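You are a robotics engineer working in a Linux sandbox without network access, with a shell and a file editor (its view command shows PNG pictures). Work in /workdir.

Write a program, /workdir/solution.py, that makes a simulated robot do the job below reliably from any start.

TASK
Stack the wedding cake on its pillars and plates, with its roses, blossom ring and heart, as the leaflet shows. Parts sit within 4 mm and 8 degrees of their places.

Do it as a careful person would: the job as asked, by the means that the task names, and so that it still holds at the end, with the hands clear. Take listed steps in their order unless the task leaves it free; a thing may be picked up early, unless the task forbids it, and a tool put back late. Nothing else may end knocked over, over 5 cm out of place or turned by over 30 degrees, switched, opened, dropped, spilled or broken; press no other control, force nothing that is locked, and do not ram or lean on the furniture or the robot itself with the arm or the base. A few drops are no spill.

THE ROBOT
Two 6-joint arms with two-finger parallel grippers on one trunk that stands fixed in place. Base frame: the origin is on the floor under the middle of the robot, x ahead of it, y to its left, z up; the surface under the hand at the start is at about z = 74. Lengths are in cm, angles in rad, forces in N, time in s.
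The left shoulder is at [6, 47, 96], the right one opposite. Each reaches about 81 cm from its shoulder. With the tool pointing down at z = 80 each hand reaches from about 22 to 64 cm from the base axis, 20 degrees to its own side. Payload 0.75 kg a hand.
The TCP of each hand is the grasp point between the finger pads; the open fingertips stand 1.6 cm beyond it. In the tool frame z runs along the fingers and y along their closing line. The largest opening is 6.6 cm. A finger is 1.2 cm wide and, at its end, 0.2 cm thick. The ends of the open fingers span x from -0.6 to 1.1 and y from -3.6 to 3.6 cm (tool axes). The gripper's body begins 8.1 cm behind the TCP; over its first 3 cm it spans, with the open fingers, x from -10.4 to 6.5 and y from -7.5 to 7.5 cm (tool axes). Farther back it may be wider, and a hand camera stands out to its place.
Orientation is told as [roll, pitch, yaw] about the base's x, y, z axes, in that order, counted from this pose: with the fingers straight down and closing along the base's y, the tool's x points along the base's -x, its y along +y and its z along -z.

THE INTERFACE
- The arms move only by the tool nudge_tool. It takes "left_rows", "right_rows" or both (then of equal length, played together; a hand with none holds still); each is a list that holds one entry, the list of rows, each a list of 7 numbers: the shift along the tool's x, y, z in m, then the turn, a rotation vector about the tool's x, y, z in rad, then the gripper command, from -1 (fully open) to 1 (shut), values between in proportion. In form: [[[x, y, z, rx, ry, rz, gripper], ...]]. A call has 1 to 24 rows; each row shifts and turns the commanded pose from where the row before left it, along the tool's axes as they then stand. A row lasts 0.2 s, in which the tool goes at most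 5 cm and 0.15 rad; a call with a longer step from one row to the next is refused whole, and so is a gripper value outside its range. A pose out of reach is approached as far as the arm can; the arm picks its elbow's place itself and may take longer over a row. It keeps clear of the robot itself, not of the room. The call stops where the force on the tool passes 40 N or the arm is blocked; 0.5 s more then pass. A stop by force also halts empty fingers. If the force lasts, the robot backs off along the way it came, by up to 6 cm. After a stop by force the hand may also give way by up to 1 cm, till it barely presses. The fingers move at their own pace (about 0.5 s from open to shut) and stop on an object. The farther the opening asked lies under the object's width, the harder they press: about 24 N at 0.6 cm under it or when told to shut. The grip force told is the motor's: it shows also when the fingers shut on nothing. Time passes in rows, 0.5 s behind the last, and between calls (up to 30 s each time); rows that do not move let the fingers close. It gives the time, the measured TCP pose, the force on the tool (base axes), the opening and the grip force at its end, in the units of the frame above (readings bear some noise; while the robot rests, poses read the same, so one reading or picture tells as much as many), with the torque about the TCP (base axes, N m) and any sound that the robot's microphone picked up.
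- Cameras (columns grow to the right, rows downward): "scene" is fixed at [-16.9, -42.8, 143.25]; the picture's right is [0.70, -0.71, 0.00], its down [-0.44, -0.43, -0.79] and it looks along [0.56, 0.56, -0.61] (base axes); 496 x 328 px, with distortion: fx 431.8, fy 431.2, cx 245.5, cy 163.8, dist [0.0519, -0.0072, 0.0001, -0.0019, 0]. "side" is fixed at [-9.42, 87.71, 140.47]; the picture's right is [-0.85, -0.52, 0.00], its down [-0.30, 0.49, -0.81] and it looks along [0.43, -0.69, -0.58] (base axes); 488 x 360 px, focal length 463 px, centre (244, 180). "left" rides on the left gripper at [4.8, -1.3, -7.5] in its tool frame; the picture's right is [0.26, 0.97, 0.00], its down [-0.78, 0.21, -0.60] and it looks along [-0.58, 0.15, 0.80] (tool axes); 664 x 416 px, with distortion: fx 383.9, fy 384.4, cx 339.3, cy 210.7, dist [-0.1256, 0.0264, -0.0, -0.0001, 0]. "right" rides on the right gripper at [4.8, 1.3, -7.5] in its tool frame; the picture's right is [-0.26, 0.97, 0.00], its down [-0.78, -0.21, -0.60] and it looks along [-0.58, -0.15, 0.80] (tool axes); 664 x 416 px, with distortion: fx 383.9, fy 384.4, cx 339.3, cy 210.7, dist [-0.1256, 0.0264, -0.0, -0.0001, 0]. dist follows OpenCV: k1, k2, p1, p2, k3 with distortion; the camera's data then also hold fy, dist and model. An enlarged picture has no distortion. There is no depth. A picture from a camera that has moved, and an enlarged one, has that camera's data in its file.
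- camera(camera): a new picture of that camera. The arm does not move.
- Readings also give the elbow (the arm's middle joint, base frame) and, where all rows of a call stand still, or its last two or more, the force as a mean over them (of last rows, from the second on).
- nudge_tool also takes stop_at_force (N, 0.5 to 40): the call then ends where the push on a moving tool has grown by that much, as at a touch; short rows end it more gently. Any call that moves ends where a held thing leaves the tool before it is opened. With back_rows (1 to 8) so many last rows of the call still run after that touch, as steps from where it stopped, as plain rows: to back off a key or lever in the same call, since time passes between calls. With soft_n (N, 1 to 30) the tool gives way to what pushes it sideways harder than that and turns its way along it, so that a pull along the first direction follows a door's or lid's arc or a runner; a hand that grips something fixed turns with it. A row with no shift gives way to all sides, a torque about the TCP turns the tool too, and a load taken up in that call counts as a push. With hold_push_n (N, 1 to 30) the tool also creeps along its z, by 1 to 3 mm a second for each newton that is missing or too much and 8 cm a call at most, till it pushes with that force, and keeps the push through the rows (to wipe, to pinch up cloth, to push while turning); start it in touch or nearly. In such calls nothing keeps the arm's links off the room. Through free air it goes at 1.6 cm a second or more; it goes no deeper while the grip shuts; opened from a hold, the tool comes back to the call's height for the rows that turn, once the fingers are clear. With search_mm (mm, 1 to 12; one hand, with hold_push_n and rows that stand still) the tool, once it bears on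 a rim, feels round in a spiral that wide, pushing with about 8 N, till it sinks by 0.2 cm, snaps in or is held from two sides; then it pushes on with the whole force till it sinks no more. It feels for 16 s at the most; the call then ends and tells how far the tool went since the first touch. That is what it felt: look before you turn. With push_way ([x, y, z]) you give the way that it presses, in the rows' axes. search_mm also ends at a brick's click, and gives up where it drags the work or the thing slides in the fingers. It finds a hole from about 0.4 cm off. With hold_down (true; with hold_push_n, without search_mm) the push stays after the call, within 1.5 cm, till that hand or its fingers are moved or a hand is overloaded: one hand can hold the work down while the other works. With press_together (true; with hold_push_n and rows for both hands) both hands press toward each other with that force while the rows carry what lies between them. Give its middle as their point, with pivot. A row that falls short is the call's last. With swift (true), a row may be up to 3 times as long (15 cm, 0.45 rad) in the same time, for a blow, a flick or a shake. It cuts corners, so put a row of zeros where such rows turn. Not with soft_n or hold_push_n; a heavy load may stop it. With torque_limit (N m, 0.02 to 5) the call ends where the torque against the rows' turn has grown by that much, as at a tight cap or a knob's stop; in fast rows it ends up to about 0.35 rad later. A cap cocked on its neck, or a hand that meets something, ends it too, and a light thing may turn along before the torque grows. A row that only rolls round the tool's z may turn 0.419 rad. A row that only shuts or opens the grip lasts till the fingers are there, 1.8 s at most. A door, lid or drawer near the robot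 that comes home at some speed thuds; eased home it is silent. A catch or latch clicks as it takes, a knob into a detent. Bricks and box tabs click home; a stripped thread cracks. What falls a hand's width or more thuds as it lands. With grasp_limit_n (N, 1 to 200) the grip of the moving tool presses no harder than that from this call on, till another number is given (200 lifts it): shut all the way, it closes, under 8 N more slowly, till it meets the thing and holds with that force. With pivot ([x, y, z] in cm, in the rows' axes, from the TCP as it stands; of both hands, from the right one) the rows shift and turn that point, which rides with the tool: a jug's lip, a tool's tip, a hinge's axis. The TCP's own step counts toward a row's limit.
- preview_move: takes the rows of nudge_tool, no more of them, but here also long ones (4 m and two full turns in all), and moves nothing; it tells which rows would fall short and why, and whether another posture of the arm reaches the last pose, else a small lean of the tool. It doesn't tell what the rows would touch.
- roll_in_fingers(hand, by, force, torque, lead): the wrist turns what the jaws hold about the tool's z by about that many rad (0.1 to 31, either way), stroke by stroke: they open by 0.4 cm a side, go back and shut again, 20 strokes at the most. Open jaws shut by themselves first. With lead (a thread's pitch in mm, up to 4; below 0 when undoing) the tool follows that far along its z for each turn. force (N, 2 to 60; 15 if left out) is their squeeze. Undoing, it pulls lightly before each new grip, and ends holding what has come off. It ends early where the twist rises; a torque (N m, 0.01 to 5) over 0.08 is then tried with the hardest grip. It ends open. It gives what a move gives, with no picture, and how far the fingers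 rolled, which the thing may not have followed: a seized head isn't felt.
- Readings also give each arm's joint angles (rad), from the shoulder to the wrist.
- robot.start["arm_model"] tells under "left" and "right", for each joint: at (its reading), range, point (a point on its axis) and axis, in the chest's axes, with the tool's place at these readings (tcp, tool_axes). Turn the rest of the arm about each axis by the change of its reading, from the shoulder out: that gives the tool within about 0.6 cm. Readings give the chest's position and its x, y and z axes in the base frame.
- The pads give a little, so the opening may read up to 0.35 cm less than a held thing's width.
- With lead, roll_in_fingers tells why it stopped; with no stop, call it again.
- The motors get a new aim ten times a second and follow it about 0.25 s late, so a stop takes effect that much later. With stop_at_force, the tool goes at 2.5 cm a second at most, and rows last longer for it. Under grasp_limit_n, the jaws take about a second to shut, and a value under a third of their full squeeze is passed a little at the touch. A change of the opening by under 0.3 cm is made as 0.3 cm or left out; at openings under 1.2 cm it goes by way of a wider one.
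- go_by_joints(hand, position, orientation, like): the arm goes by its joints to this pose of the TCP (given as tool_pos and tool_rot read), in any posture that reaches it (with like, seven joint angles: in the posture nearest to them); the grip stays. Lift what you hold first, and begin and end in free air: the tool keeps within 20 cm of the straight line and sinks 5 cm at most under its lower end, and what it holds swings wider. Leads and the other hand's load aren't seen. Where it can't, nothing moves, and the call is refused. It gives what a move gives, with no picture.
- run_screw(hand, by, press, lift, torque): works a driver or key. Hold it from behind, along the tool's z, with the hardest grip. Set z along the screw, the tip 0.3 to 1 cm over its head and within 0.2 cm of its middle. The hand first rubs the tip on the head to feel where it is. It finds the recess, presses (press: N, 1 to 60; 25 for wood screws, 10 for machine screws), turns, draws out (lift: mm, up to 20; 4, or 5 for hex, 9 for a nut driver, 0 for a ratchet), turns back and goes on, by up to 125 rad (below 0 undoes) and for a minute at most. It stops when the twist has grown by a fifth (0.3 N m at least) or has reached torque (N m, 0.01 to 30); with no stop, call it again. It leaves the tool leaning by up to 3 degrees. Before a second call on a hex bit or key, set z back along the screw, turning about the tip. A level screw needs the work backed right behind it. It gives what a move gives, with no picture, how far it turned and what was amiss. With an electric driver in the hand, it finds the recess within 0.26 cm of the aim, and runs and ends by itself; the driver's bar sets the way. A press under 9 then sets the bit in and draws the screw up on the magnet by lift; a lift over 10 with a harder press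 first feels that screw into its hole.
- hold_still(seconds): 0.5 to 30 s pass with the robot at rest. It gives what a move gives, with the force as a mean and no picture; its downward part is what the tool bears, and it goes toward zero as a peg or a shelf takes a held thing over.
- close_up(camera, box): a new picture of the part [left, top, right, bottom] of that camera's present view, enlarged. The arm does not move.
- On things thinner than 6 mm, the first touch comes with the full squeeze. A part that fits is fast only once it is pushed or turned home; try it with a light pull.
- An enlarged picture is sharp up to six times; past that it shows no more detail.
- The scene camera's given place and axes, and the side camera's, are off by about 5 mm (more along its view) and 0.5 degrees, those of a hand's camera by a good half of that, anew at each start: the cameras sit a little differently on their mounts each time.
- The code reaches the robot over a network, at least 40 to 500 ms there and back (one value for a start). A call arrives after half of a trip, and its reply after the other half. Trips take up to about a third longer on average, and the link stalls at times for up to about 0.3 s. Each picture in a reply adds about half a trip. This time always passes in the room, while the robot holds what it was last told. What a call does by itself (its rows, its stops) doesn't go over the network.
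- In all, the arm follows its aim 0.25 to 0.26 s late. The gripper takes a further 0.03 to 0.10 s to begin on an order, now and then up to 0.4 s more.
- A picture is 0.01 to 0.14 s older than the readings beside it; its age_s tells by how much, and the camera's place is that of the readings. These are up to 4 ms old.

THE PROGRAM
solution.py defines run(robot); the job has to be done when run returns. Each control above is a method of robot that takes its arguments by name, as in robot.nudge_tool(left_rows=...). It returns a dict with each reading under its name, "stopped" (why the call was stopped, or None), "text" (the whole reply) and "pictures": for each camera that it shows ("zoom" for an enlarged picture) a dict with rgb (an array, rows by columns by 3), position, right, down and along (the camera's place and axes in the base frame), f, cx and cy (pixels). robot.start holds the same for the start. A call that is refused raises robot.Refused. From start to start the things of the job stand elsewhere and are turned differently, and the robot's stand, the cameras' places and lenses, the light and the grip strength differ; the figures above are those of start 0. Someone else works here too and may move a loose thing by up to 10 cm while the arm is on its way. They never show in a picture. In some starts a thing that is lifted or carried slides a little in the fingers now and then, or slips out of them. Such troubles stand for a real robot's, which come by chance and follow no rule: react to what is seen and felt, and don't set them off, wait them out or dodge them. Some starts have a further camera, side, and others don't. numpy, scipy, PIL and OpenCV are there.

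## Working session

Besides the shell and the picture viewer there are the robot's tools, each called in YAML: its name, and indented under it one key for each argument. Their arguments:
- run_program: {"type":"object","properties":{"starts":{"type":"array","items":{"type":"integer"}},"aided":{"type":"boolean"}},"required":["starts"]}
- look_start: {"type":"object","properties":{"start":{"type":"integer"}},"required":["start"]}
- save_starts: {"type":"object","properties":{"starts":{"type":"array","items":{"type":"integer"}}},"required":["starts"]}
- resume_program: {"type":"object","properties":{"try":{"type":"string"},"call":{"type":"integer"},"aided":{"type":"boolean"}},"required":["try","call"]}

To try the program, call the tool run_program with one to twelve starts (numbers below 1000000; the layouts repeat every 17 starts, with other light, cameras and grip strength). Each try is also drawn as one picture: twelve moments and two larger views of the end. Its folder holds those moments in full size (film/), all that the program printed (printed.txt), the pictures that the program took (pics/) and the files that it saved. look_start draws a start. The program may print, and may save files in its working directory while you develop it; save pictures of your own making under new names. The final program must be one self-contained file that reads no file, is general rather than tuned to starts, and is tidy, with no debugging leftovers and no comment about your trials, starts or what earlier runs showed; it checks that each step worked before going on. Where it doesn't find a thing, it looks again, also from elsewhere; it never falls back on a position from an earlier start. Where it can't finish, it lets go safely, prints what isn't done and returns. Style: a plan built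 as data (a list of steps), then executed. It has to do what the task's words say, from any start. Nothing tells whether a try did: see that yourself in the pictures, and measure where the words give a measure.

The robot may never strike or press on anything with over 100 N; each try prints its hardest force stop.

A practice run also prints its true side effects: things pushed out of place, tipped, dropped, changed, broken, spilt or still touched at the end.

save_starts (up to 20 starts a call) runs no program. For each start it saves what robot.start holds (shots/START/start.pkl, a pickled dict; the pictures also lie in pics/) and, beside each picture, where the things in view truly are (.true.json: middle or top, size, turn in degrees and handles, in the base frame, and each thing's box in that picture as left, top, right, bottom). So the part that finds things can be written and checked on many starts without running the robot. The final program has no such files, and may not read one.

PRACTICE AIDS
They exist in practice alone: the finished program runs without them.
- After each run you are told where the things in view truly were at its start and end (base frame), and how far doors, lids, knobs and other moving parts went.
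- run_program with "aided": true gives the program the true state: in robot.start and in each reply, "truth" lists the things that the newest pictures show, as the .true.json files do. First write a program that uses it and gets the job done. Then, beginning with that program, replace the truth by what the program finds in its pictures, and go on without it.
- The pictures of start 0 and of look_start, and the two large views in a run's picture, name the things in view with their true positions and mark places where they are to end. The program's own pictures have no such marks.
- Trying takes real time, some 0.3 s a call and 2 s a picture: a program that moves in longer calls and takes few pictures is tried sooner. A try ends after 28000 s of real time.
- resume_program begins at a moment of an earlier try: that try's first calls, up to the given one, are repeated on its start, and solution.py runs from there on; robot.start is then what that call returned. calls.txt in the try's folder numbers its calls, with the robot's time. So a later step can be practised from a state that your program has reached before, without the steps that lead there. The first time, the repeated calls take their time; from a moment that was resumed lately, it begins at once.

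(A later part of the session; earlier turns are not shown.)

```bash
cd /workdir && cat src/j_job.py src/k_run.py
```

```text
# ---------------------------------------------------------------- the job

GRIP_FORCE = {"pink": 8, "red": 8, "ring": 10, "heart": 15, "long": 15, "short": 15, **dict.fromkeys(LARGE, 200)}
SETBACKS = 14
AIMS = (0.0, 0.0, 0.13, -0.13)  # along the watching hand's line of sight, where the cameras are least sure


def nearest_turn(seat, pose, order):
    """The seat, turned about its axis toward the pose in steps that look the same (any turn, for a round part)."""
    yaw = yaw_of(inverse(seat) @ pose)
    return seat @ standing((0, 0, 0), yaw if order == AROUND else yaw - wrapped(yaw, 2 * np.pi / order))


class Job(Bench):
    """Carries out the steps of the plan."""

    @property
    def failures(self):
        """What a step may end in: a trouble, a refused call, or a fit or a pose that cannot be worked out."""
        return Trouble, self.robot.Refused, ValueError

    def support(self, step):
        return next(thing for thing in self.stacked() if thing.kind == step.support)

    def seat(self, step, spot, near=None):
        """A part's pose when it is in place, turned like a pose near it; a plate's lies over the pillars as they stand."""
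        support = self.support(step)
        seat = standing(carry(support.pose, [*step.spots[spot], step.height]), yaw_of(support.pose))
        tops = [carry(thing.pose, HEIGHT[thing.kind] * UP) for thing in self.things
                if thing.seat and thing.kind in ("long", "short") and thing.seat[0].support == step.support]
        if step.kind in ("large", "small") and len(tops) == 4:
            seat[:2, 3] = np.mean(tops, 0)[:2]
        if step.kind == "heart":
            seat = standing(seat[:3, 3], np.pi / 2 + wrapped(yaw_of(self.cake.pose), np.pi / 2))
        return seat if near is None else nearest_turn(seat, near, step.order)

    def measure(self, views, parts=(), slide=0.0):
        """Fits these parts and what is stacked to the views; the bottom tier is the anchor."""
        loose = [thing for thing in self.stacked()[1:] if thing.kind in PLAIN_EDGES and thing not in parts]
        for thing in loose:
            thing.expect(spread([0.07, 0.07, 0.03], [0.008, 0.008, 0.02]), self.seat(*thing.seat, thing.pose))
        fit(views, [self.cake, *loose, *parts], self.things, [*loose, *parts], slide=slide)

    def watch(self, handling, step):
        """The other hand's picture of the seat."""
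        watcher, seat = handling.arm.other, self.seat(step, handling.spot)
        return self.look(watcher, carry(seat, step.depth * UP), 3.0 + SHAPES[step.kind].radius)

    def observe(self, handling, step, earlier=()):
        """Measures the held part over its seat with both cameras. Returns the views and the part's seat."""
        arm, part = handling.arm, handling.part
        arm.other.loosen(0.0)
        views = [*earlier, self.watch(handling, step), self.look(arm)]
        usual, before = part.score, part.pose
        self.measure(views, [part.expect(spread(0.1, 0.04))], slide=0.0 if earlier else 0.3)
        if part.score < 0.75 * usual:
            fitted, score, part.pose, views = part.pose, part.score, before, views[-2:]
            self.regain(views, part)
            much_better = part.score > max(0.58, 1.5 * score) and part.seen > 5
            if not (much_better or part.score > 0.85 * usual and part.seen > 9):
                part.pose, part.score = fitted, score
        return views, self.seat(step, handling.spot, arm.tool() @ part.pose)

    def regain(self, views, part):
        """Finds how a part lies in the fingers, where it may have slid or swung."""
        loosely, start = spread([0.3, 0.12, 0.3], [0.04, 0.12, 0.05]), part.pose
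        self.measure(views, [part.expect(loosely)], slide=0.8)
        swings = [frame(PAD, about(1, angle)) @ frame(-PAD) @ start for angle in (0.2, -0.2, 0.45, -0.45)]
        fit_from([part.pose, *swings], views, part, self.things, loosely, slide=0.8)
        if part.kind in LARGE:
            turn_to_fit(views, part, self.things, 7)
        self.measure(views, [part.expect(loosely)], slide=0.3)

    def vantages(self, arm, step, seat):
        """Up to two tool poses from which the other hand sees the held part over its seat; the better one comes last."""
        watcher, hover = arm.other, shifted(seat, (step.depth + 0.5) * UP) @ inverse(arm.held.pose)
        entry = carry(seat, (step.depth + 0.25) * UP)
        points = entry + ring_at(PEGS[step.support] @ seat[:2, :2].T if step.kind in ("large", "small") else circle(0.3, 3), 0.0)
        bodies = [(thing.shape, thing.pose) for thing in self.things if not thing.holder]
        bodies += [*arm_bodies(arm.hand, hover, arm.opening), (arm.held.shape, shifted(seat, (step.depth + HOVER) * UP))]
        screens = Room(bodies)
        room = Room(bodies + [body for shift in ([0, 0, 2.5], [0, 0, -step.depth - 0.5], -STAND_OFF * hover[:3, 2])
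                              for body in arm_bodies(arm.hand, shifted(hover, shift), arm.opening + 1.6)])
        distances = np.array([14, 18, 24]) + (3 if step.kind in LARGE else 0)
        tools = gazes(watcher, entry - (step.depth > 2) * UP, distances, (6, 15, 27, 42), aims=(0.25, 0.5))
        tools = tools[sight_lines(watcher, tools, entry[None] + (HOVER + 1.0) * UP).any((1, 2))]
        known = np.eye(3) / 80 ** 2 + 0.3 * insight(sight_lines(arm, hover[None], points))[0]
        main, learnt = best_gaze(watcher, room, screens, tools, points, known)
        if main is None:
            return []
        if step.kind == "top":
            points = points + (HOVER - 0.4) * UP
            tools = gazes(watcher, points[0], (13, 16, 20), (-33, -25), aims=(0.25, 0.5))
        else:
            sights = unit(carry(np.r_[[main], tools], watcher.calibration.mount()[None, :3, 3])[:, 0] - entry)
            tools = tools[sights[1:] @ sights[0] < 0.9]
        second, _ = best_gaze(watcher, room, screens, tools, points, known + learnt)
        return [main] if second is None else [second, main]

    def hover_pose(self, handling, step):
        """The easiest of the tool poses that hold the part, as it lies in the fingers, over its seat."""
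        arm, order = handling.arm, step.order
        seat = self.seat(step, handling.spot, arm.tool() @ arm.held.pose)
        tools = seat @ standing((0, 0, 0), np.arange(order) * 2 * np.pi / order) @ inverse(arm.held.pose)
        room = self.room(arm, alone=True, without=[arm.held])
        costs = working_costs(arm, room, tools, arm.opening + 0.9, step.depth + HOVER, np.zeros(order))
        if not np.isfinite(costs).any():
            nearly = shifted(tools, 0.35 * UP)
            costs = working_costs(arm, room, nearly, arm.opening + 0.6, step.depth + HOVER - 0.35, np.zeros(order), care=0.6)
        if not np.isfinite(costs).any():
            raise Trouble(f"the {arm.hand} arm cannot bring the part to its place")
        hovers = shifted(tools, (step.depth + HOVER) * UP)
        efforts = abs(np.nan_to_num(arm.calibration.joints(hovers)) - arm.q).max(1)
        return hovers[(costs + 0.1 * efforts + 0.6 * efforts.clip(0, 0.3)).argmin()]

    def pick(self, handling):
        """Looks at the part from close by, takes it and lifts it."""
        arm, part = handling.arm, handling.part
        back = frame([0, 0, -STAND_OFF])
        self.open_to(arm, min(handling.width + 1.6, WIDE_OPEN))
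        self.travel(arm, arm.calibration.joints(part.pose @ handling.grasp @ back))
        believed, view = part.place, self.look(arm)
        arm.slack.info = Slack().info
        fit([view], [part], self.things, [part.expect(spread([0.5, 0.5, 0.05], [0.01, 0.01, 0.06]))], slide=0.8)
        if not shows([view], part, self.things) and all(np.linalg.norm(believed - place) > 0.7 for place in self.searched):
            raise Lost(part, believed)
        if handling.gap < 1.6:
            arm.set_opening(handling.width + handling.gap)
        tool = part.pose @ handling.grasp
        spare = self.room(arm, without=[part], alone=True).clearance(arm.hand, tool[None], arm.opening)[0]
        tool = shifted(tool, np.clip(-spare, 0, 0.9 if part.kind == "heart" else 0.3) * UP)
        arm.settle(tool @ frame([0, 0, -2.0]), PAD, tool[:3, 2], tolerance=0.12)
        arm.glide(tool, step=0.4)
        arm.set_opening(0, GRIP_FORCE[part.kind])
        if abs(arm.opening - handling.width) > 0.55 or arm.opening < 0.25:
            arm.set_opening(handling.width + handling.gap)
            arm.glide(tool @ back)
            raise Lost(part, believed)
        part.origin, part.pose = part.pose, inverse(arm.tool()) @ part.pose
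        part.pose[1, 3] = inverse(handling.grasp)[1, 3]
        part.holder, arm.held = arm.hand, part
        arm.glide(shifted(arm.tool(), 3.0 * UP), step=0.5)

    def bring(self, handling, step):
        """Carries the held part over its seat and finds how it lies in the fingers. Returns the views of it."""
        arm, watcher, views, sought = handling.arm, handling.arm.other, [], False
        for _ in range(6):
            hover = self.hover_pose(handling, step)
            handling.aim = shifted(hover, -(step.depth + HOVER) * UP)
            if views and apart(arm.tool(), hover) < 3.0:
                return views
            views, vantages = [], self.vantages(arm, step, self.seat(step, handling.spot, hover @ arm.held.pose))
            if not vantages:
                arm.shunned.append(handling.aim)
                continue
            self.travel(arm, arm.calibration.joints(hover))
            for tool in vantages:
                if apart(watcher.tool(), tool) > 1.5:
                    self.travel(watcher, watcher.calibration.joints(tool))
                views.append(self.watch(handling, step))
            views.append(self.look(arm))
            self.regain(views, handling.part)
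            if not (sought or self.stack_shows()):
                self.find_stack(watcher)
                views, sought = [], True
        raise Trouble(f"a part for {step.name} cannot be held still where the other hand sees it")

    def line_up(self, handling, step, views, aim):
        """Holds the part upright just over its seat, as both cameras see it. Tells whether that came about."""
        arm, part = handling.arm, handling.part
        seat = self.seat(step, handling.spot, arm.tool() @ part.pose)
        offset = aim * unit((seat[:3, 3] - views[-2].eye) * [1, 1, 0]) + (step.depth + 0.55) * UP
        for attempt in range(5):
            arm.settle(shifted(seat, offset) @ inverse(part.pose), part.place, -UP)
            views, seat = self.observe(handling, step, views[:1])
            miss = twist_between(shifted(seat, offset), arm.tool() @ part.pose)
            if np.linalg.norm(miss[:2]) < 0.1 + 0.02 * attempt and np.linalg.norm(miss[3:]) < 0.04 + 0.008 * attempt:
                return True
        return False

    def lower(self, handling, step):
        """Lowers the part straight into its seat, and lifts it again if it meets a rim. Tells whether it went in."""
        arm, part = handling.arm, handling.part
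        seat = self.seat(step, handling.spot)
        for height in [step.depth - 0.8] * (step.depth > 1.5) + [0.05, -0.15]:
            arm.glide(shifted(arm.tool(), (seat[2, 3] + height - carry(arm.tool(), part.place)[2]) * UP), step=0.25)
            _, seat = self.observe(handling, step)
            miss = twist_between(seat, arm.tool() @ part.pose)
            if miss[2] > step.depth - 0.3 or np.linalg.norm(miss[:2]) > 0.6 or np.linalg.norm(miss[3:]) > 0.17:
                arm.glide(shifted(arm.tool(), (step.depth + HOVER - miss[2]) * UP), step=0.4)
                return False
            if miss[2] < 0.3:
                break
        return True

    def let_go(self, arm):
        """Opens the fingers as far as there is room for, and draws them back."""
        part, tool = arm.held, arm.tool()
        roomy = self.room(arm).clearance(arm.hand, tool[None], arm.opening + 1.8)[0] > 0.3
        part.pose, part.holder, arm.held = tool @ part.pose, None, None
        arm.set_opening(arm.opening + (1.8 if roomy else 1.0))
        arm.glide(tool @ frame([0, 0, -STAND_OFF]), step=0.5)

    def sits(self, step, spot, part):
        miss = twist_between(part.pose, self.seat(step, spot, part.pose))
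        return np.linalg.norm(miss[:3]) < 0.36 and np.linalg.norm(miss[3:]) < 0.125

    def check(self, step, spot, part, views):
        """Marks a part as stacked if the views show it in its seat."""
        guesses = [self.seat(step, spot, part.pose), part.pose]
        self.measure(views, [part.expect(spread(0.15, 0.05))], slide=0.3)
        fit_from(guesses, views, part, self.things, spread(0.1, 0.05))
        if not (shows(views, part, self.things) and self.sits(step, spot, part)):
            raise Lost(part, part.place)
        part.seat = step, spot

    def place(self, handling, step):
        """Brings the held part into its seat and lets go. Returns both hands' views of it."""
        for aim in AIMS:
            if self.line_up(handling, step, self.bring(handling, step), aim) and self.lower(handling, step):
                self.let_go(handling.arm)
                handling.arm.other.loosen(0.0)
                return [self.watch(handling, step), self.look(handling.arm)]
        raise Trouble(f"a part of {step.name} would not go into its seat")

    def free_spots(self, step):
        return [spot for spot in range(len(step.spots)) if all(thing.seat != (step, spot) for thing in self.things)]

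    def free_seats(self, step):
        return {spot: self.seat(step, spot) for spot in self.free_spots(step)}

    def choose(self, step):
        """How the next part of a step is taken, and by which rule it is set in; one that lies on the cake goes first."""
        parts = [thing for thing in self.things if thing.kind == step.kind and not thing.seat]
        on_cake = [part for part in parts if part.middle[2] > TABLE + ICING["bottom"]]
        if not parts:
            raise Trouble(f"a part for {step.name} was not found")
        ways = [(step, self.free_seats(step)), (step, {})]
        if step.kind == "heart" and not on_cake:  # once it stands in its socket, it can be turned
            ways.insert(1, (replace(step, any_turn=True), self.free_seats(step)))
        for care, (way, seats) in itertools.product((1.0, 0.5), ways):
            handling = choose_handling(self, way, on_cake or parts, seats, care)
            if handling:
                return handling, way
        raise Trouble(f"no hand can take a part for {step.name}")

    def advance(self, step):
        """Brings one more part of this step to its place, or nearer to it. A tool pose that fails is shunned."""
        handling, way = self.choose(step)
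        try:
            self.open_to(handling.arm.other, WIDE_OPEN)
            self.pick(handling)
            if handling.spot is not None:
                return self.check(step, handling.spot, handling.part, self.place(handling, way))
        except Trouble:
            handling.arm.shunned.append(handling.aim)
            raise
        self.set_down(handling.arm)

    def set_down(self, arm):
        """Lays the held part on a free spot, or back where it was; it then has to be found again."""
        part = arm.held
        step = next(step for step in PLAN if step.kind == part.kind and self.free_spots(step))
        onward = onward_test(self, replace(step, any_turn=step.kind == "heart"), self.free_seats(step).values())
        tool = parking(self, arm, onward)
        if tool is None:
            tool = shifted(part.origin, 0.2 * UP) @ inverse(part.pose)
            spare = self.room(arm, alone=True).clearance(arm.hand, tool[None], arm.opening)[0]
            tool = shifted(tool, np.clip(-spare, 0, 2.5) * UP)
        self.travel(arm, arm.calibration.joints(shifted(tool, 4 * UP)))
        arm.settle(shifted(tool, 1.5 * UP), PAD, -UP, tolerance=0.2)
        arm.glide(tool, step=0.3)
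        self.let_go(arm)
        raise Lost(part, part.place)

    def look_on_cake(self, step):
        """Looks for a missing part of this step in the free seats, then askew on them and beside them."""
        support, height = self.support(step), step.height if step.kind in LARGE else ICING[step.support]
        spots = carry(support.pose, ring_at(np.vstack([MIDDLE, circle(support.shape.radius / 2, 6)]), height))
        self.beware()
        views = [view for arm in self.arms.values()
                 for view in self.scan(arm, spots + 1.5 * UP, 3, distances=(18, 24), elevations=(25, 45, 65))]
        self.unknown = []
        self.measure(views, slide=0.5)
        spins = standing((0, 0, 0), np.arange(8 if step.kind == "heart" else 1) * np.pi / 8)
        part, guesses, cocked = Thing(step.kind, frame()), [], turns([8] if step.kind in LARGE else [20, 38], 8)
        for spot, seat in self.free_seats(step).items():
            fit_from(seat @ spins, views, part, self.things, spread(0.1, 0.05))
            if step.kind in LARGE:
                turn_to_fit(views, part, self.things, 7)
                self.measure(views, [part.expect(spread(0.15, 0.05))], slide=0.3)
            if shows(views, part, self.things) and self.sits(step, spot, part):
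                part.seat = step, spot
                return self.things.append(part)
            guesses += [part.pose, *shifted(seat, 0.6 * step.depth * UP) @ frame(np.zeros(3), np.array(cocked))]
        fits = []
        for guess in guesses + edge_proposals(views[::3], self.things, step.kind, spots, 12):
            part = Thing(step.kind, guess).expect(spread(0.3, 0.15))
            fit(views, [part], self.things, [part], steady=True)
            if step.kind in LARGE:
                turn_to_fit(views, part, self.things, 7)
            if shows(views, part, self.things):
                fits.append(part)
        if fits:
            self.things.append(max(fits, key=lambda part: part.score))

    def free_hands(self):
        for arm in self.arms.values():
            self.back_out(arm)
        for arm in self.arms.values():
            if arm.held:
                self.set_down(arm)
        self.rest()

    def recover(self, step, trouble):
        """Frees the hands, and looks for what is not where it was believed to be."""
        self.free_hands()
        if isinstance(trouble, Lost):
            self.things.remove(trouble.part)
            self.searched.append(trouble.place)
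            if np.linalg.norm((trouble.place - self.cake.place)[:2]) < 11:
                self.look_on_cake(step)
            if self.missing():
                self.look_around(trouble.place)
        if self.missing() or not isinstance(trouble, Lost):
            self.look_everywhere()
            if step.kind in self.missing():
                self.look_on_cake(step)
            self.look_afar()

    def execute(self, plan):
        """Does the steps in their order, each till all its parts are seen to be in place."""
        goes, trouble = 0, Trouble("not all parts were found") if self.missing() else None
        for step in plan:
            while self.free_spots(step):
                goes += 1
                if goes > len(self.stacked()) + SETBACKS:
                    raise trouble or Trouble(f"a part of {step.name} does not sit as it should")
                try:
                    if trouble:
                        self.recover(step, trouble)
                        trouble = None
                    if self.free_spots(step):
                        self.advance(step)
                except self.failures as error:
                    trouble = error

    def withdraw(self):
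        """Puts down what a hand still holds, and takes the hands away."""
        for _ in range(3):
            with suppress(*self.failures):
                return self.free_hands()
        with suppress(*self.failures):
            self.rest()


def run(robot):
    job = Job(robot)
    try:
        job.survey()
        job.execute(PLAN)
    except job.failures as trouble:
        print(f"Stopped, as {trouble}. Not done:", ", ".join(step.name for step in PLAN if job.free_spots(step)))
    job.withdraw()
```

```bash
cd /workdir && cat src/g_find.py
```

```text
# ---------------------------------------------------------------- finding things

CAKE_MARKS = np.vstack([[0, 0, 7.5], ring_at(CUPS, 7.1), ring_at(PEGS["bottom"], 7.0)])


def thinned(items, count):
    """At most so many of the items, picked evenly but in no regular pattern."""
    return items[np.argsort(np.arange(len(items)) * 0.618034 % 1)[:count]]


def blobs(mask):
    _, _, stats, centres = cv2.connectedComponentsWithStats(
        cv2.morphologyEx(np.uint8(mask), cv2.MORPH_CLOSE, np.ones((3, 3))))
    return centres[(stats[:, 4] > 20) & (stats[:, 4] < 1500) & (stats[:, 2:4].max(1) < 60)]


def spot_cake(view):
    """Finds the bottom tier by its green sockets and gold pegs: its pose, the marks seen and their pixels."""
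    hue, tint = hue_and_tint(view.image)
    lit = view.image[..., 1] > 45
    sockets = blobs(lit & (abs(hue + 125) < 27) & (tint > 0.22))
    pixels = np.vstack([sockets, blobs(lit & (abs(hue + 62) < 25) & (tint > 0.4))])
    rays = view.rays(pixels)
    spots = (view.eye + rays * (TABLE + 7.2 - view.eye[2]) / rays[:, 2:].clip(None, -0.1))[:, :2]
    unlike = (np.arange(9)[:, None] < 5) != (np.arange(len(spots)) < len(sockets))
    best, most = None, 4.6
    for centre in spots[:len(sockets)]:
        for arm in spots[:len(sockets)] - centre:
            size, angle = np.linalg.norm(arm) / CUPS[0, 0], np.arctan2(arm[1], arm[0])
            if 0.75 < size < 1.3:
                pose = standing([*centre, TABLE], wrapped(angle, np.pi / 2))
                misses = np.linalg.norm(carry(pose, size * CAKE_MARKS)[:, None, :2] - spots, axis=-1) + 9 * unlike
                merit, seen = np.exp(-(misses.min(1) / 1.2) ** 2).sum(), misses.min(1) < 1.5
                if merit > most:
                    best, most = (pose, CAKE_MARKS[seen], pixels[misses.argmin(1)[seen]]), merit
    return best


def calibrate_on_marks(sightings, cake):
    """Roughly fits an arm's calibration and the cake's place to the marks seen in some views."""
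    first = sightings[0][0]
    calibration, start = first.postures[first.hand].calibration, cake.pose
    scale = np.r_[Calibration.SPREAD, (0.1, 0.1, 0.01) if cake.seen else (2, 2, 0.1)]

    def misses(x):
        calibration.values = x[:16] * scale[:16]
        cake.pose = standing(start[:3, 3] + [*(x * scale)[16:18], 0], yaw_of(start) + x[18] * scale[18])
        rows = [x]
        for view, points, pixels in sightings:
            view.refresh()
            miss = (view.project(carry(cake.pose, points))[0] - pixels).ravel() / 2.5
            rows.append(miss / (1 + miss ** 2 / 9) ** 0.25)
        return np.concatenate(rows)

    misses(least_squares(misses, np.r_[calibration.values / scale[:16], 0, 0, 0], ftol=1e-3).x)


def paint_layers(view, shrink):
    """For each paint but the dark one, how well each pixel of the shrunk picture suits it."""
    image = np.float32(cv2.resize(view.image, tuple(view.size // shrink), interpolation=cv2.INTER_AREA))
    (hue, tint), brightness = hue_and_tint(image), image.mean(-1)
    light = brightness / np.percentile(brightness, 90)

    def near(middle, width):
        return ramp(abs(hue - middle), width + 8, width)

    rosy = near(18, 17) * ramp(tint, 0.35, 0.55) * ramp(image[..., 0], 15, 25)
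    return np.array([ramp(tint, 0.5 - 0.13 * near(-40, 20), 0.22) * ramp(light, 0.3, 0.45),
                     near(-116, 24) * ramp(tint, 0.15, 0.3) * ramp(light, 0.1, 0.2),
                     near(-62, 11) * ramp(tint, 0.45, 0.7) * ramp(light, 0.13, 0.22),
                     rosy * ramp(image[..., 1], 12, 26), rosy * ramp(image[..., 1], 38, 22),
                     near(83, 9) * ramp(tint, 0.35, 0.55)])


class Volume:
    """How well each cell of a box suits each paint in all the views that show it."""

    def __init__(self, views, low, high, cell, known):
        self.low, self.cell = np.array(low, float), cell
        nx, ny, nz = self.size = np.ceil((np.array(high) - low) / cell).astype(int) + 1
        sources = []
        for view in views:
            mask, paints = view.open_pixels(3), paint_layers(view, 3)
            for thing in known:
                for solid in thing.shape.solids:
                    view.blot(paints[PAINTS.index("gold")] if solid.paint == "gold" else mask, thing.pose, solid, 3)
            lens = np.diag([*(view.size // 3 / view.size), 1]) @ np.array(
                [[view.focal, 0, view.centre[0] - 1], [0, view.focal, view.centre[1] - 1], [0, 0, 1]])
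            layers = np.float32(np.dstack([*(np.log(0.12 + 0.88 * paints) * mask), mask]))
            sources.append((layers, lens @ view.camera[:3, :3].T, self.low - view.eye))
        self.cells = np.zeros((nz, nx, ny, 6), np.uint8)
        for level in range(nz):
            total = np.tile(np.float32([-1.0] * 6 + [0.5]), (nx, ny, 1))
            for layers, lens, corner in sources:
                mapping = lens @ np.c_[[0, cell, 0], [cell, 0, 0], corner + level * cell * UP]
                total += cv2.warpPerspective(layers, mapping, (ny, nx), flags=cv2.INTER_LINEAR | cv2.WARP_INVERSE_MAP)
            self.cells[level] = 255 * np.exp(total[..., :6] / total[..., 6:])

    def at(self, points, paints):
        x, y, z = (((points[..., k] - self.low[k]) / self.cell + 0.5).astype(int).clip(0, self.size[k] - 1)
                   for k in range(3))
        return self.cells[z, x, y, paints] / np.float32(255)


def turns(tilts, count, span=2 * np.pi, first=0.0, spin=0.0):
    return [about(2, first + span * k / count) @ about(1, np.radians(tilt)) @ about(2, spin)
            for tilt in tilts for k in range(count)]


UPRIGHT, ASKEW = [np.eye(3)], turns([0], 13, 0.65, -0.3)
PILLAR_RESTS = [UPRIGHT, turns([90], 18, np.pi), turns([78, 66], 24), turns([52, 35], 16)]
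ROSE_RESTS = [UPRIGHT, turns([56], 16), turns([90, 120], 12), turns([180], 1)]
RESTS = {"long": PILLAR_RESTS, "short": PILLAR_RESTS, "pink": ROSE_RESTS, "red": ROSE_RESTS,
         "ring": [UPRIGHT, turns([25, 45], 10)], "heart": [turns([0], 16, np.pi), turns([95], 24, spin=np.pi / 2)],
         "middle": [UPRIGHT], "top": [UPRIGHT], "large": [UPRIGHT], "small": [UPRIGHT],
         "bottom": [UPRIGHT],
         "left tray": [ASKEW], "right tray": [ASKEW], "leaflet": [ASKEW]}
LARGE, SMALL = ("middle", "top", "large", "small"), ("ring", "red", "pink", "heart", "long", "short")
TRAYS, PLAIN_EDGES = ("left tray", "right tray"), ("bottom", *LARGE, "long", "short")
PARTS = (*LARGE, "ring", "heart", *["red"] * 2, *["pink", "long", "short"] * 4)
USUAL = {  # the edge score and the colour merit of a true find, and how far the edges are trusted
    "middle": (0.68, 0.45, 0.8), "top": (0.58, 0.5, 0.8), "large": (0.58, 0.4, 0.8), "small": (0.6, 0.4, 0.8),
    "ring": (0.6, 0.4, 0.7), "red": (0.25, 0.36, 0.4), "pink": (0.22, 0.38, 0.4), "heart": (0.5, 0.16, 0.95),
    "long": (0.6, 0.4, 0.85), "short": (0.62, 0.4, 0.85)}
PLAIN_COLOUR = {"ring": lathe([(1.45, 1.25), (1.45, 1.45)], "green"), "heart": heart("gold"),
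                **{kind: Shape([SHAPES[kind].solids[0],
                                lathe([(radius, ICING[kind] - 0.3), (radius, ICING[kind] - 0.1)], "white", step=0.6)])
                   for kind, radius in (("middle", 5.7), ("top", 3.7))}}


def template(kind, turn, top):
    """Points just inside and just outside the sides of a shape that is turned so, their paints and weights.

    They are counted from the shape's lowest point, which is given too.
    """
    shape = SHAPES[kind]
    edges, corners = PLAIN_COLOUR.get(kind, shape).edges, shape.corners @ turn.T
    foot = corners[corners[:, 2] < corners[:, 2].min() + 0.05].mean(0)
    points, outward = edges[:, :3] @ turn.T - foot, unit(edges[:, 6:9] + edges[:, 9:12]) @ turn.T * [1, 1, 0]
    keep = np.flatnonzero((np.linalg.norm(outward, axis=1) > 0.6) & (points[:, 2] < top))
    keep = keep[np.unique(np.c_[np.round(points[keep] / (0.3 + 0.1 * shape.radius)), edges[keep, 13]],
                          axis=0, return_index=True)[1]]
    points, outward, paints = points[keep], unit(outward[keep]), edges[keep, 13].astype(int)
    weights = np.bincount(paints)[paints] ** -0.4
    depth = np.where(np.bincount(paints)[paints] > len(paints) / 3, 0.45, 0.25)[:, None]
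    return points - depth * outward, points + 0.6 * outward, paints, weights / weights.sum(), foot


def proposals(volume, kind, floor, count):
    """The likeliest resting poses of this kind of thing, each with its merit."""
    shape, found = SHAPES[kind], []
    stride = 1 if shape.radius < 9 else 2
    x, y = np.meshgrid(*(volume.low[k] + volume.cell * np.arange(0, volume.size[k], stride) for k in (0, 1)))
    ground = np.c_[x.ravel(), y.ravel(), floor(np.c_[x.ravel(), y.ravel()])]
    ground = ground[ground[:, 2] < TABLE + ICING["bottom"]]
    for family in RESTS[kind]:
        merits, poses = [], []
        for turn in family:
            inner, outer, paints, weights, foot = template(kind, turn, volume.size[2] * volume.cell)
            main = np.flatnonzero(paints == np.bincount(paints).argmax())
            feet = ground
            for probe in np.array_split(main[np.linspace(0, len(main) - 1, 7).astype(int)], [2]) if stride == 1 else ():
                feet = feet[volume.at(feet[:, None] + inner[probe], paints[probe]).mean(1) > 0.22]
            merits.append((volume.at(feet[:, None] + inner, paints) - 0.8 * volume.at(feet[:, None] + outer, paints))
                          @ weights)
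            best = np.argsort(-merits[-1])[:60 * count]
            merits[-1] = merits[-1][best]
            poses.append(frame(feet[best] - foot, turn))
        merits, poses = np.concatenate(merits), np.concatenate(poses)
        middles = carry(poses, shape.centre)
        for _ in range(count):
            if len(merits) and merits.max() > 0.06:
                best = merits.argmax()
                found.append((merits[best], poses[best]))
                merits[np.linalg.norm(middles - middles[best], axis=1) < 0.5 * shape.radius] = 0
    return found


def floor_under(things):
    """A function that gives the height of the table, or of the tray or cake on it, at level places."""
    def floor(places):
        heights = np.full(len(places), TABLE)
        for thing in things:
            local = carry(inverse(thing.pose), np.c_[places, np.zeros(len(places))])[:, :2]
            if "tray" in thing.kind:
                heights[(abs(local) < TRAY_HALF).all(1)] = TRAY_TOP
            elif thing.kind == "bottom":
                for radius, top in ((11.2, 1.0), (8.8, ICING["bottom"])):
                    heights[np.linalg.norm(local, axis=1) < radius] = TABLE + top
        return heights

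    return floor


def table_edge(views, things):
    """How near to the robot the views show the table's wood to reach, in front of the trays."""
    start = min(thing.place[0] for thing in things if thing.kind in TRAYS) - TRAY_HALF[0]
    x, y = np.meshgrid(start - np.arange(1, 11), things[0].place[1] + np.arange(-30, 31, 2))
    points, wood, seen = ring_at(np.c_[x.ravel(), y.ravel()], TABLE), 0, 0
    for view in views:
        pixels, depth = view.project(points)
        shown = view.inside(pixels, depth) & ~view.hidden(points, [*things, Thing("stand", frame())])
        hue, tint = hue_and_tint(sample(view.image, pixels))
        wood += (shown & (abs(hue + 40) < 22) & (tint > 0.2)).reshape(x.shape).sum(0)
        seen += shown.reshape(x.shape).sum(0)
    return start - np.r_[wood > 0.85 * seen + 3, False].argmin()


def views_of(thing, views, scene, count):
    """The views that show most of a thing."""
    shown = np.array([(line.weights * line.scale).sum() for line in (view.outline(thing, scene) for view in views)])
    return [views[k] for k in np.argsort(-shown)[:count] if shown[k] > 0]


def resting(thing, floor):
    """Sets what is expected of a thing that rests about where it was seen: level on the floor, if it nearly is."""
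    x, y, z = thing.place
    height = floor(thing.place[None, :2])[0]
    if lean_of(thing.pose) < 0.06 and abs(z - height) < 0.35:
        return thing.expect(spread([0.6, 0.6, 0.04], [0.01, 0.01, 0.3]), standing([x, y, height], yaw_of(thing.pose)))
    return thing.expect(spread([0.6, 0.6, 0.4], 0.2))


def overlap(one, two):
    """How deep two things reach into each other."""
    between = np.linalg.norm(one.middle - two.middle)
    if between > one.shape.radius + two.shape.radius:
        return 0.0
    depths = [-a.shape.distance(carry(inverse(a.pose) @ b.pose, np.vstack([b.shape.skin, b.shape.centres])), 0.1).min()
              for a, b in ((one, two), (two, one))]
    return max(2.2 - between, *depths)


def turn_to_fit(views, thing, scene, count):
    """Tries a thing with a square pattern at so many turns about its axis, and keeps the one that fits best."""
    guesses = thing.pose @ standing((0, 0, 0), wrapped(np.arange(count) * np.pi / 2 / count, np.pi / 2))
    fit_from(guesses, views, thing, scene, spread(0.3, 0.1), reach=(0.4, 0.2, 0.12))


def candidates(volume, views, known, kind, count):
    """Things of this kind where the colours suggest them, fitted to the pictures' edges."""
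    found = []
    for merit, pose in proposals(volume, kind, floor_under(known), count):
        level = lean_of(pose) < 0.01 and kind not in LARGE
        thing = Thing(kind, pose).expect(spread([0.6, 0.6, 0.15], [0.02, 0.02, 0.3]) if level else spread(0.5, 0.15))
        if any(overlap(thing, other) > 0.9 for other in known):
            continue
        some = views_of(thing, views, known, 8)
        if len(some) > 1:
            fit(some, [thing], known, [thing], reach=(0.5, 0.3, 0.2, 0.12) if kind in SMALL else (0.9, 0.5, 0.3), steady=True)
            if kind not in SMALL and thing.score > 0.15:
                turn_to_fit(some, thing, known, 1 if kind == "top" else 7)
            thing.merit = merit * min(len(some) / 5, 1)
            found.append(thing)
    return [thing for thing in found if all(overlap(thing, other) < 0.6 for other in known if other.kind in LARGE)]


def edge_proposals(views, scene, kind, spots, count):
    """The resting poses around these spots in which a part's outline best meets the edges in one of the views."""
    shape, found = SHAPES[kind], []
    for view, spot, turn in itertools.product(views, spots, thinned(np.vstack(RESTS[kind][:3]), 44)):
        thing = Thing(kind, frame(spot - [*turn[:2] @ shape.centre, (shape.corners @ turn[2]).min()], turn))
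        line = view.outline(thing, scene)
        if len(line.weights) > 8:
            ray, middle = view.rays(view.project(thing.middle)[0] + view.slide(line, 3.0)), thing.middle - view.eye
            thing.pose = shifted(thing.pose, ray * middle[2] / ray[2] - middle)
            fit([view], [thing], scene, [thing.expect(spread([0.3, 0.3, 0.05], 0.1))], reach=(0.25, 0.12), steady=True)
            found.append(thing)
    found.sort(key=lambda thing: -thing.score * np.sqrt(thing.seen))
    free = (thing.pose for thing in found if all(overlap(thing, other) < 0.9 for other in scene))
    return list(itertools.islice(free, count))


def likeness(thing):
    """About 1 for a thing whose edges and colours are there, and less for one that only seems so."""
    score, merit, trust = USUAL[thing.kind]
    return (thing.score / score) ** trust * min(thing.merit / merit, 1.2) ** (1.1 - trust)


def shows(views, part, scene):
    """Whether a part that has just been fitted to these views is really there."""
    score, merit, trust = USUAL[part.kind]
    return part.score > (0.3 + 0.4 * trust) * score and colour_share(views, part, scene) > min(merit, 0.38)


def find_parts(views, known, wanted, box, least):
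    """Finds what it can of the wanted kinds of parts in a box, the large ones first; and the near misses."""
    found, doubtful, wanted = [], [], list(wanted)
    for kinds, extra, needed in ((LARGE, 2, 0.8), (LARGE, 4, least), (SMALL, 2, 0.85), (SMALL, 5, least)):
        kinds, scene = [kind for kind in kinds if kind in wanted], known + found
        if kinds:
            volume = Volume(views, *box, 0.3, [thing for thing in scene if "tray" not in thing.kind])
            pool = [t for kind in kinds for t in candidates(volume, views, scene, kind, wanted.count(kind) + extra)]
            for thing in sorted(pool, key=likeness, reverse=True):
                if thing.kind in wanted and all(overlap(thing, other) < 0.6 for other in found):
                    if likeness(thing) > needed:
                        found.append(thing)
                        wanted.remove(thing.kind)
                    elif likeness(thing) > 0.35 and all(overlap(thing, other) < 0.3 for other in doubtful):
                        doubtful.append(thing)
    return found, [thing for thing in doubtful if thing.kind in wanted][:len(wanted) + 1]
```

```bash
cd /workdir && cat src/h_bench.py
```

```text
# ---------------------------------------------------------------- the robot and what it knows

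LOW_THINGS = blocks((18, 90, -70, 90, TABLE, TABLE + 9.5))
QUARTERS = {  # where each is sought, from the bottom tier
    "left tray": [(-26, 2), (26, 56)], "right tray": [(-26, -56), (26, -2)], "leaflet": [(7, -46), (40, 46)]}


def bounds(points):
    return points.min(0), points.max(0)


def box_around(points):
    """The corners of the room over the table in which parts near these points are sought."""
    low, high = bounds(points)
    return np.array([max(low[0] - 3, 18.5), low[1] - 3, TABLE + 0.2]), np.array([*high[:2] + 3, TABLE + 7.2])


class Bench:
    """Both arms, the things that have been found, and the ways to look at them."""

    def __init__(self, robot):
        self.robot = robot
        self.arms = {hand: Arm(robot, hand) for hand in HANDS}
        for hand, arm in self.arms.items():
            arm.other = self.arms[OTHER[hand]]
        self.searched = []
        self.forget_all()

    def forget_all(self):
        for hand, arm in self.arms.items():
            arm.calibration = Calibration(hand, arm.calibration.given_mount)
        self.things, self.cake, self.edge, self.doubt = [], None, None, (0.12, 0.003)
        self.unknown = [(LOW_THINGS, frame())]

    @property
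    def centre(self):
        """The middle between the trays, or the bottom tier's as long as they have not been found."""
        trays = [thing.place for thing in self.things if thing.kind in TRAYS]
        return np.mean(trays, 0) if len(trays) == 2 else self.cake.place

    def stacked(self):
        return [self.cake] + [thing for thing in self.things if thing.seat]

    def room(self, arm, without=(), alone=False, seen=False):
        """What this arm has to keep clear of; alone leaves out the other arm, seen what has not been looked at."""
        other = arm.other
        bodies = [(thing.shape, thing.pose) for thing in self.things if not thing.holder and thing not in without]
        if not alone:
            bodies += arm_bodies(other.hand, other.tool(), other.opening)
            bodies += [(other.held.shape, other.tool() @ other.held.pose)] if other.held else []
        return Room(bodies if seen else bodies + self.unknown)

    def route(self, arm, goal, margins):
        """A clear way to these joint readings; the other arm makes way if it has to and is free."""
        other, room = arm.other, self.room(arm)
        gaps = [space.clearance(arm.hand, arm.calibration.tool(goal)[None], arm.opening, arm.held)[0]
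                for space in (room, self.room(arm, alone=True))]
        free = gaps[0] > min(gaps[1] - 0.01, 0.8 if other.held else 1.5)
        path = find_route(arm, room, arm.q, goal, margins) if free else None
        if path is None and not other.held and abs(other.q - REST).max() > 0.1:
            self.travel(other, REST)
            path = find_route(arm, self.room(arm), arm.q, goal)
        if path is None:
            raise Trouble(f"the {arm.hand} arm has no clear way")
        return path

    def travel(self, arm, goal):
        """Goes to these joint readings. Where the robot balks, the arm goes back a little and takes a wider way."""
        for margins in MARGINS:
            start, path = arm.q, self.route(arm, goal, margins)
            arm.slack = Slack(*self.doubt)
            with suppress(Balked):
                return arm.follow(paced(path, 1.3 if arm.held else 2.2), learn=0.4)
            reached = np.linalg.norm(path - arm.q, axis=1).argmin()
            arm.follow(paced(np.vstack([start, path[:reached]])[:-11:-1], 1.3))
        raise Trouble(f"the robot does not let its {arm.hand} arm pass")

    def open_to(self, arm, opening):
        """Sets an empty hand's opening, where there is room for that."""
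        if abs(arm.opening - opening) > 0.3:
            if opening > arm.opening and self.room(arm).clearance(arm.hand, arm.tool()[None], opening)[0] < 0.8:
                self.travel(arm, REST)
            arm.set_opening(opening)

    def edge_away(self, arm, ways, length):
        """Shifts the tool as far as it reaches, up to this length, along that one of the ways which has most room."""
        tool = arm.tool()
        paths = frame(tool[:3, 3] + unit(ways)[:, None] * np.arange(0.5, length, 0.5)[:, None], tool[:3, :3])
        spare = self.room(arm, seen=True).clearance(arm.hand, paths, arm.opening, arm.held)
        reached = np.isfinite(awkwardness(arm.calibration.joints(paths), care=0.3)).cumprod(1)
        best = (reached * (spare + 1)).sum(1).argmax()
        if reached[best].any():
            arm.glide(paths[best, reached[best].sum() - 1])

    def back_out(self, arm):
        """Lifts a held part that may stand in something, and frees a hand that has no clear way to its rest."""
        tool, room = arm.tool(), self.room(arm, alone=True, seen=True)
        if arm.held and room.gaps(carry(tool @ arm.held.pose, arm.held.shape.skin)).min() < 1.0:
            self.edge_away(arm, UP[None], 4)
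        if find_route(arm, self.room(arm, alone=True), arm.q, REST) is None:
            back, outward = -tool[:3, 2], unit((tool[:3, 3] - SHOULDER[arm.hand]) * [1, 1, 0])
            self.edge_away(arm, np.array([UP, back, UP + back, UP + outward, UP - outward, 2 * UP - [1, 0, 0]]), 8.5)

    def rest(self):
        """Takes both arms out of the way, the one that is nearer its own side first."""
        for arm in sorted(self.arms.values(), key=lambda arm: abs(arm.tool()[1, 3] - SHOULDER[arm.hand][1])):
            self.travel(arm, REST)
            if not arm.held:
                self.open_to(arm, WIDE_OPEN)

    def look(self, arm, centre=None, radius=None):
        """A picture from this hand, enlarged around the centre if one is given."""
        whole = [0, 0, *arm.lens["rgb"].shape[1::-1]]
        reply = self.robot.close_up(camera=arm.hand, box=whole if centre is None else arm.frame_around(centre, radius))
        picture = reply["pictures"]["zoom"]
        balance = white_balance(picture["rgb"]) if arm.balance is None else arm.balance
        return View(arm.hand, picture, {hand: each.posture() for hand, each in self.arms.items()}, balance)

    def look_from(self, arm, tool):
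        self.travel(arm, arm.calibration.joints(tool))
        return self.look(arm)

    def find_cake(self):
        """Finds roughly where the bottom tier is, and returns the view that shows it."""
        for hand, x, y in (("left", 27, 12), ("right", 27, -2), ("left", 23, 26), ("left", 34, 8), ("right", 25, -20)):
            view = self.look_from(self.arms[hand], frame([x, y, 105], tool_turn(0, 0.05)))
            found = spot_cake(view)
            if found:
                self.cake = Thing("bottom", found[0]).expect(spread([3, 3, 0.01], [0.001, 0.001, 0.1]))
                self.things.append(self.cake)
                behind = shifted(standing(self.cake.place), [11, 0, 0])
                self.unknown += [(SHAPES["leaflet"], shifted(behind, [0, y, 0])) for y in (-18, 10)]
                return view
        raise Trouble("the bottom tier was not found")

    def confirm_cake(self, view):
        """Takes an earlier picture of the bottom tier again, to see that it still stands there."""
        arm = self.arms[view.hand]
        self.travel(arm, view.postures[view.hand].q)
        view.refresh()
        then, now = spot_cake(view), spot_cake(self.look(arm))
        if not (then and now) or np.linalg.norm((then[0] - now[0])[:3, 3]) > 0.6:
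            raise Trouble("the bottom tier has been moved")

    def calibrate(self, arm, count=5):
        """Looks at the bottom tier from the postures that tell most about this arm's errors."""
        room, top = self.room(arm, alone=True), self.cake.place + 6.5 * UP
        tools = thinned(gazes(arm, top, (22, 27, 32), (42, 58, 75), aims=(0.35, 0.5)), 400)
        marks = sight_lines(arm, tools, carry(self.cake.pose, CAKE_MARKS)).any(-1).sum(1)
        usable = (marks > 6) & (room.clearance(arm.hand, tools, arm.opening) > 2.2)
        tools, marks = tools[usable], marks[usable]
        postures = arm.calibration.joints(tools)
        slopes = np.array([np.c_[sum(arm.calibration.sensitivity(q)), np.eye(6)[:, [0, 1, 5]]] for q in postures])
        infos = np.swapaxes(slopes, 1, 2) @ Slack().info @ slopes
        known, sightings = np.diag(np.r_[Calibration.SPREAD, 3, 3, 0.1] ** -2.0), []
        merits = 0.3 * marks - awkwardness(postures)
        for _ in range(min(2 * count, len(tools))):
            best = (merits + np.linalg.slogdet(known + infos)[1] - 0.25 * abs(postures - arm.q).max(1)).argmax()
            merits[best] = -np.inf
            view = self.look_from(arm, tools[best])
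            found = spot_cake(view)
            if found and np.linalg.norm(found[0][:3, 3] - self.cake.place) < 9:
                arm.balance = view.balance if arm.balance is None else arm.balance
                known, sightings = known + infos[best], sightings + [(view, *found[1:])]
            if len(sightings) == count:
                break
        if len(sightings) < 3:
            raise Trouble(f"the {arm.hand} hand's camera does not find the bottom tier")
        views = [view for view, *_ in sightings]
        calibrate_on_marks(sightings, self.cake)
        fit(views, [self.cake], loose=[] if self.cake.seen else [self.cake], calibrate=True, slide=0.9,
            reach=(0.4, 0.3, 0.2))
        return views

    def scan(self, arm, points, count, earlier=(), distances=(24, 30), elevations=(55, 75)):
        """Pictures that, with the earlier ones, show these points from several sides."""
        aims = points[np.linspace(0, len(points) - 1, min(len(points), 9)).astype(int)]
        tools = np.vstack([gazes(arm, aim, distances, elevations, headings=10, aims=(0.3, 0.5)) for aim in aims])
        tools = thinned(tools, 900)
        room, screens = self.room(arm, alone=True), self.room(arm, alone=True, seen=True)
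        known, views = np.tile(np.eye(3) / 60 ** 2, (len(points), 1, 1)), []
        for view in earlier:
            shown = view.inside(*view.project(points)) & ~view.hidden(points, self.things)
            known += insight(unit(points - view.eye) / 30 * shown[:, None])
        for _ in range(count if len(tools) else 0):
            tool, learnt = best_gaze(arm, room, screens, tools, points, known)
            if tool is not None:
                views.append(self.look_from(arm, tool))
                known, tools = known + learnt, tools[np.linalg.norm(tools - tool, axis=(1, 2)) > 3]
        return views

    def ground(self, hand):
        """Points over the part of the table where this arm's parts may be."""
        x, y = (grid.ravel() for grid in np.meshgrid(np.arange(-17, 21, 3.3), np.arange(0, 50, 3.3)))
        points = self.centre + np.c_[x, SIDE[hand] * y, np.full(len(x), 2.0)]
        beside = np.linalg.norm((points - self.cake.place)[:, :2], axis=1) > 12
        return points[beside & (points[:, 0] > 19.5) & ((x < 14) | (y > 16))]

    def table_box(self):
        return box_around(self.centre + [[-40, -53, 0], [21, 55, 0]])

    def find_furniture(self, views, kinds):
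        """Finds the trays or the leaflet, each on its side of the cake."""
        for kind in kinds:
            low, high = self.cake.place + np.c_[QUARTERS[kind], [0.2, 1.2]]
            found = proposals(Volume(views, low, high, 0.4, [self.cake]), kind, floor_under([]), 3)
            thing = Thing(kind, frame())
            if found:
                fit_from([pose for _, pose in found], views, thing, self.things, spread([1, 1, 0.01], [0.001, 0.001, 0.06]),
                         reach=(0.8, 0.5, 0.3))
            if thing.score < 0.15:
                raise Trouble(f"the {kind} was not found")
            self.things.append(thing.expect(thing.info))

    def missing(self):
        kinds = list(PARTS)
        for thing in self.things:
            if thing.kind in kinds:
                kinds.remove(thing.kind)
        return kinds

    def nearest_arm(self, place):
        return min(self.arms.values(), key=lambda arm: np.linalg.norm(place - SHOULDER[arm.hand]))

    def gather(self, views, box, grounds):
        """Finds the missing parts in the views, and adds closer views and ones from elsewhere as long as it has to."""
        for least in (0.78, 0.7, 0.55):
            found, doubtful = find_parts(views, self.things, self.missing(), box, least)
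            self.things += found
            if not self.missing() or least < 0.6:
                return
            for thing in doubtful:
                points = thing.middle + ring_at(circle(1.2, 4), 1.2)
                views += self.scan(self.nearest_arm(thing.place), points, 3, distances=(17, 21))
            for hand, points in grounds.items() if len(doubtful) < len(self.missing()) or least < 0.75 else ():
                views += self.scan(self.arms[hand], points, 3, views, distances=(20, 26))

    def landmarks(self):
        """The things with edges that are plain enough to set the views right by."""
        return [thing for thing in self.things if thing.kind not in ("leaflet", "pink", "red", "heart") and not thing.holder]

    def map_table(self):
        """Calibrates the arms and finds everything on the table."""
        first, views = self.find_cake(), []
        for hand, arm in self.arms.items():
            views += self.calibrate(arm)
            views += self.scan(arm, self.ground(hand), 8)
        self.confirm_cake(first)
        self.find_furniture(views, (*TRAYS, "leaflet"))
        fit(views, self.landmarks(), self.things, self.landmarks(), reach=(0.8, 0.5, 0.3, 0.2, 0.12), calibrate=True)
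        self.unknown = self.unknown[:1]
        self.gather(views, self.table_box(), {hand: self.ground(hand) for hand in HANDS})
        for thing in self.landmarks():
            if thing.kind in PARTS:
                resting(thing, floor_under(self.things))
        fit(views, self.landmarks(), self.things, self.landmarks(), reach=(0.25, 0.15, 0.1), calibrate=True)
        self.unknown, self.edge, self.doubt = [], table_edge(views, self.things), (0.25, 0.007)

    def survey(self):
        """Maps the table, from the beginning again if that goes wrong."""
        for _ in range(2):
            try:
                return self.map_table()
            except Trouble:
                self.rest()
                self.forget_all()
        self.map_table()

    def beware(self, radius=9):
        """Allows for things that are not known: low ones all over the table, and ones on the stack or this near it."""
        top = max(thing.place[2] + HEIGHT[thing.kind] for thing in self.stacked()) + 5
        column = Shape([lathe([(radius, TABLE), (radius, top)], "dark", self.cake.place[:2], step=100)])
        self.unknown = [(LOW_THINGS, frame()), (column, frame())]

    def stack_shows(self):
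        """Whether the last fit found the stack where it is believed to be."""
        scores, seen = np.array([(thing.score, thing.seen) for thing in self.stacked() if thing.kind in PLAIN_EDGES]).T
        return scores @ seen > 0.42 * seen.sum()

    def find_stack(self, arm):
        """Finds the bottom tier where it has been moved to, with what is stacked on it."""
        x, y, _ = self.cake.place
        for each in self.arms.values():
            self.back_out(each)
        self.rest()
        self.beware(19)
        views = self.scan(arm, self.cake.place + ring_at(circle(13, 8), 2.0), 6, distances=(30, 38, 46))
        volume = Volume(views, [x - 24, y - 24, TABLE + 0.2], [x + 24, y + 24, TABLE + 7], 0.4, [])
        found = max(candidates(volume, views, [], "bottom", 2), key=lambda thing: thing.score, default=None)
        if found is None:
            raise Trouble("the bottom tier was not found")
        fit(views, [found], loose=[found.expect(spread([1, 1, 0.01], [0.001, 0.001, 0.1]), standing(
            [*found.place[:2], TABLE], yaw_of(found.pose)))], reach=(0.5, 0.3, 0.2, 0.12))
        turn = wrapped(yaw_of(found.pose) - yaw_of(self.cake.pose), np.pi / 2)
        move = standing([*found.place[:2], TABLE], yaw_of(self.cake.pose) + turn) @ inverse(self.cake.pose)
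        for thing in self.stacked():
            thing.pose = move @ thing.pose
        self.unknown = []

    def recheck(self, views):
        """Sets the views right by the things that they show, and forgets the loose parts that are not there."""
        fit(views, self.landmarks(), self.things, reach=(0.6, 0.35, 0.2, 0.12))
        for part in [thing for thing in self.things if thing.kind in PARTS and not thing.seat]:
            some = views_of(part, views, self.things, 6)
            if sum(view.inside(*view.project(part.middle), 40) for view in some) > 2:
                fit(some, [part], self.things, [resting(part, floor_under(self.things))], steady=True)
                if not shows(some, part, self.things):
                    self.things.remove(part)

    def search(self, arm, spots, count):
        """Looks for the missing parts around these spots of the table, with so many pictures to begin with."""
        points = np.c_[spots, floor_under(self.things)(spots) + 1.5][spots[:, 0] > 19.5]
        self.beware()
        views = self.scan(arm, points, count) if len(points) else []
        if views:
            self.recheck(views)
            self.gather(views, box_around(points), {arm.hand: points})
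        self.unknown = []

    def look_around(self, place):
        spots = place[:2] + np.vstack([circle(radius, count) for radius, count in ((3, 5), (7, 10), (11, 14))])
        self.search(self.nearest_arm(place), spots, 7)

    def look_afar(self):
        """Looks behind the trays and beyond their ends, as far as the arms reach."""
        leaflet = next(thing for thing in self.things if thing.kind == "leaflet")
        x, y = np.mgrid[-17:40:3.3, -2:62:3.3].reshape(2, -1)
        for hand, arm in self.arms.items():
            points = self.centre + np.c_[x, SIDE[hand] * y, np.full(len(x), 2.0)]
            local, (low, high) = carry(inverse(leaflet.pose), points), bounds(leaflet.shape.corners)
            behind = (local[:, 0] > low[0]) & (local[:, 1] > low[1]) & (local[:, 1] < high[1])
            near = np.linalg.norm(points - SHOULDER[hand], axis=1) < 78
            if self.missing():
                self.search(arm, points[near & ~behind & ((x > 11) | (y > 48)), :2], 10)

    def look_everywhere(self):
        """Finds the trays and all the loose parts anew, and the cake if it has been moved."""
        self.beware()
        grounds = {hand: self.ground(hand) for hand in HANDS}
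        views = [view for hand, arm in self.arms.items() for view in self.scan(arm, grounds[hand], 9)]
        self.things = self.stacked() + [thing for thing in self.things if thing.kind == "leaflet"]
        fit(views, self.landmarks(), self.things, reach=(0.5, 0.3, 0.2, 0.12))
        if not self.stack_shows():
            self.find_stack(self.nearest_arm(self.cake.place))
            self.beware()
        self.find_furniture(views, TRAYS)
        fit(views, self.landmarks(), self.things, self.things[-2:], reach=(0.5, 0.3, 0.2, 0.12))
        self.gather(views, self.table_box(), grounds)
        self.unknown = []
```

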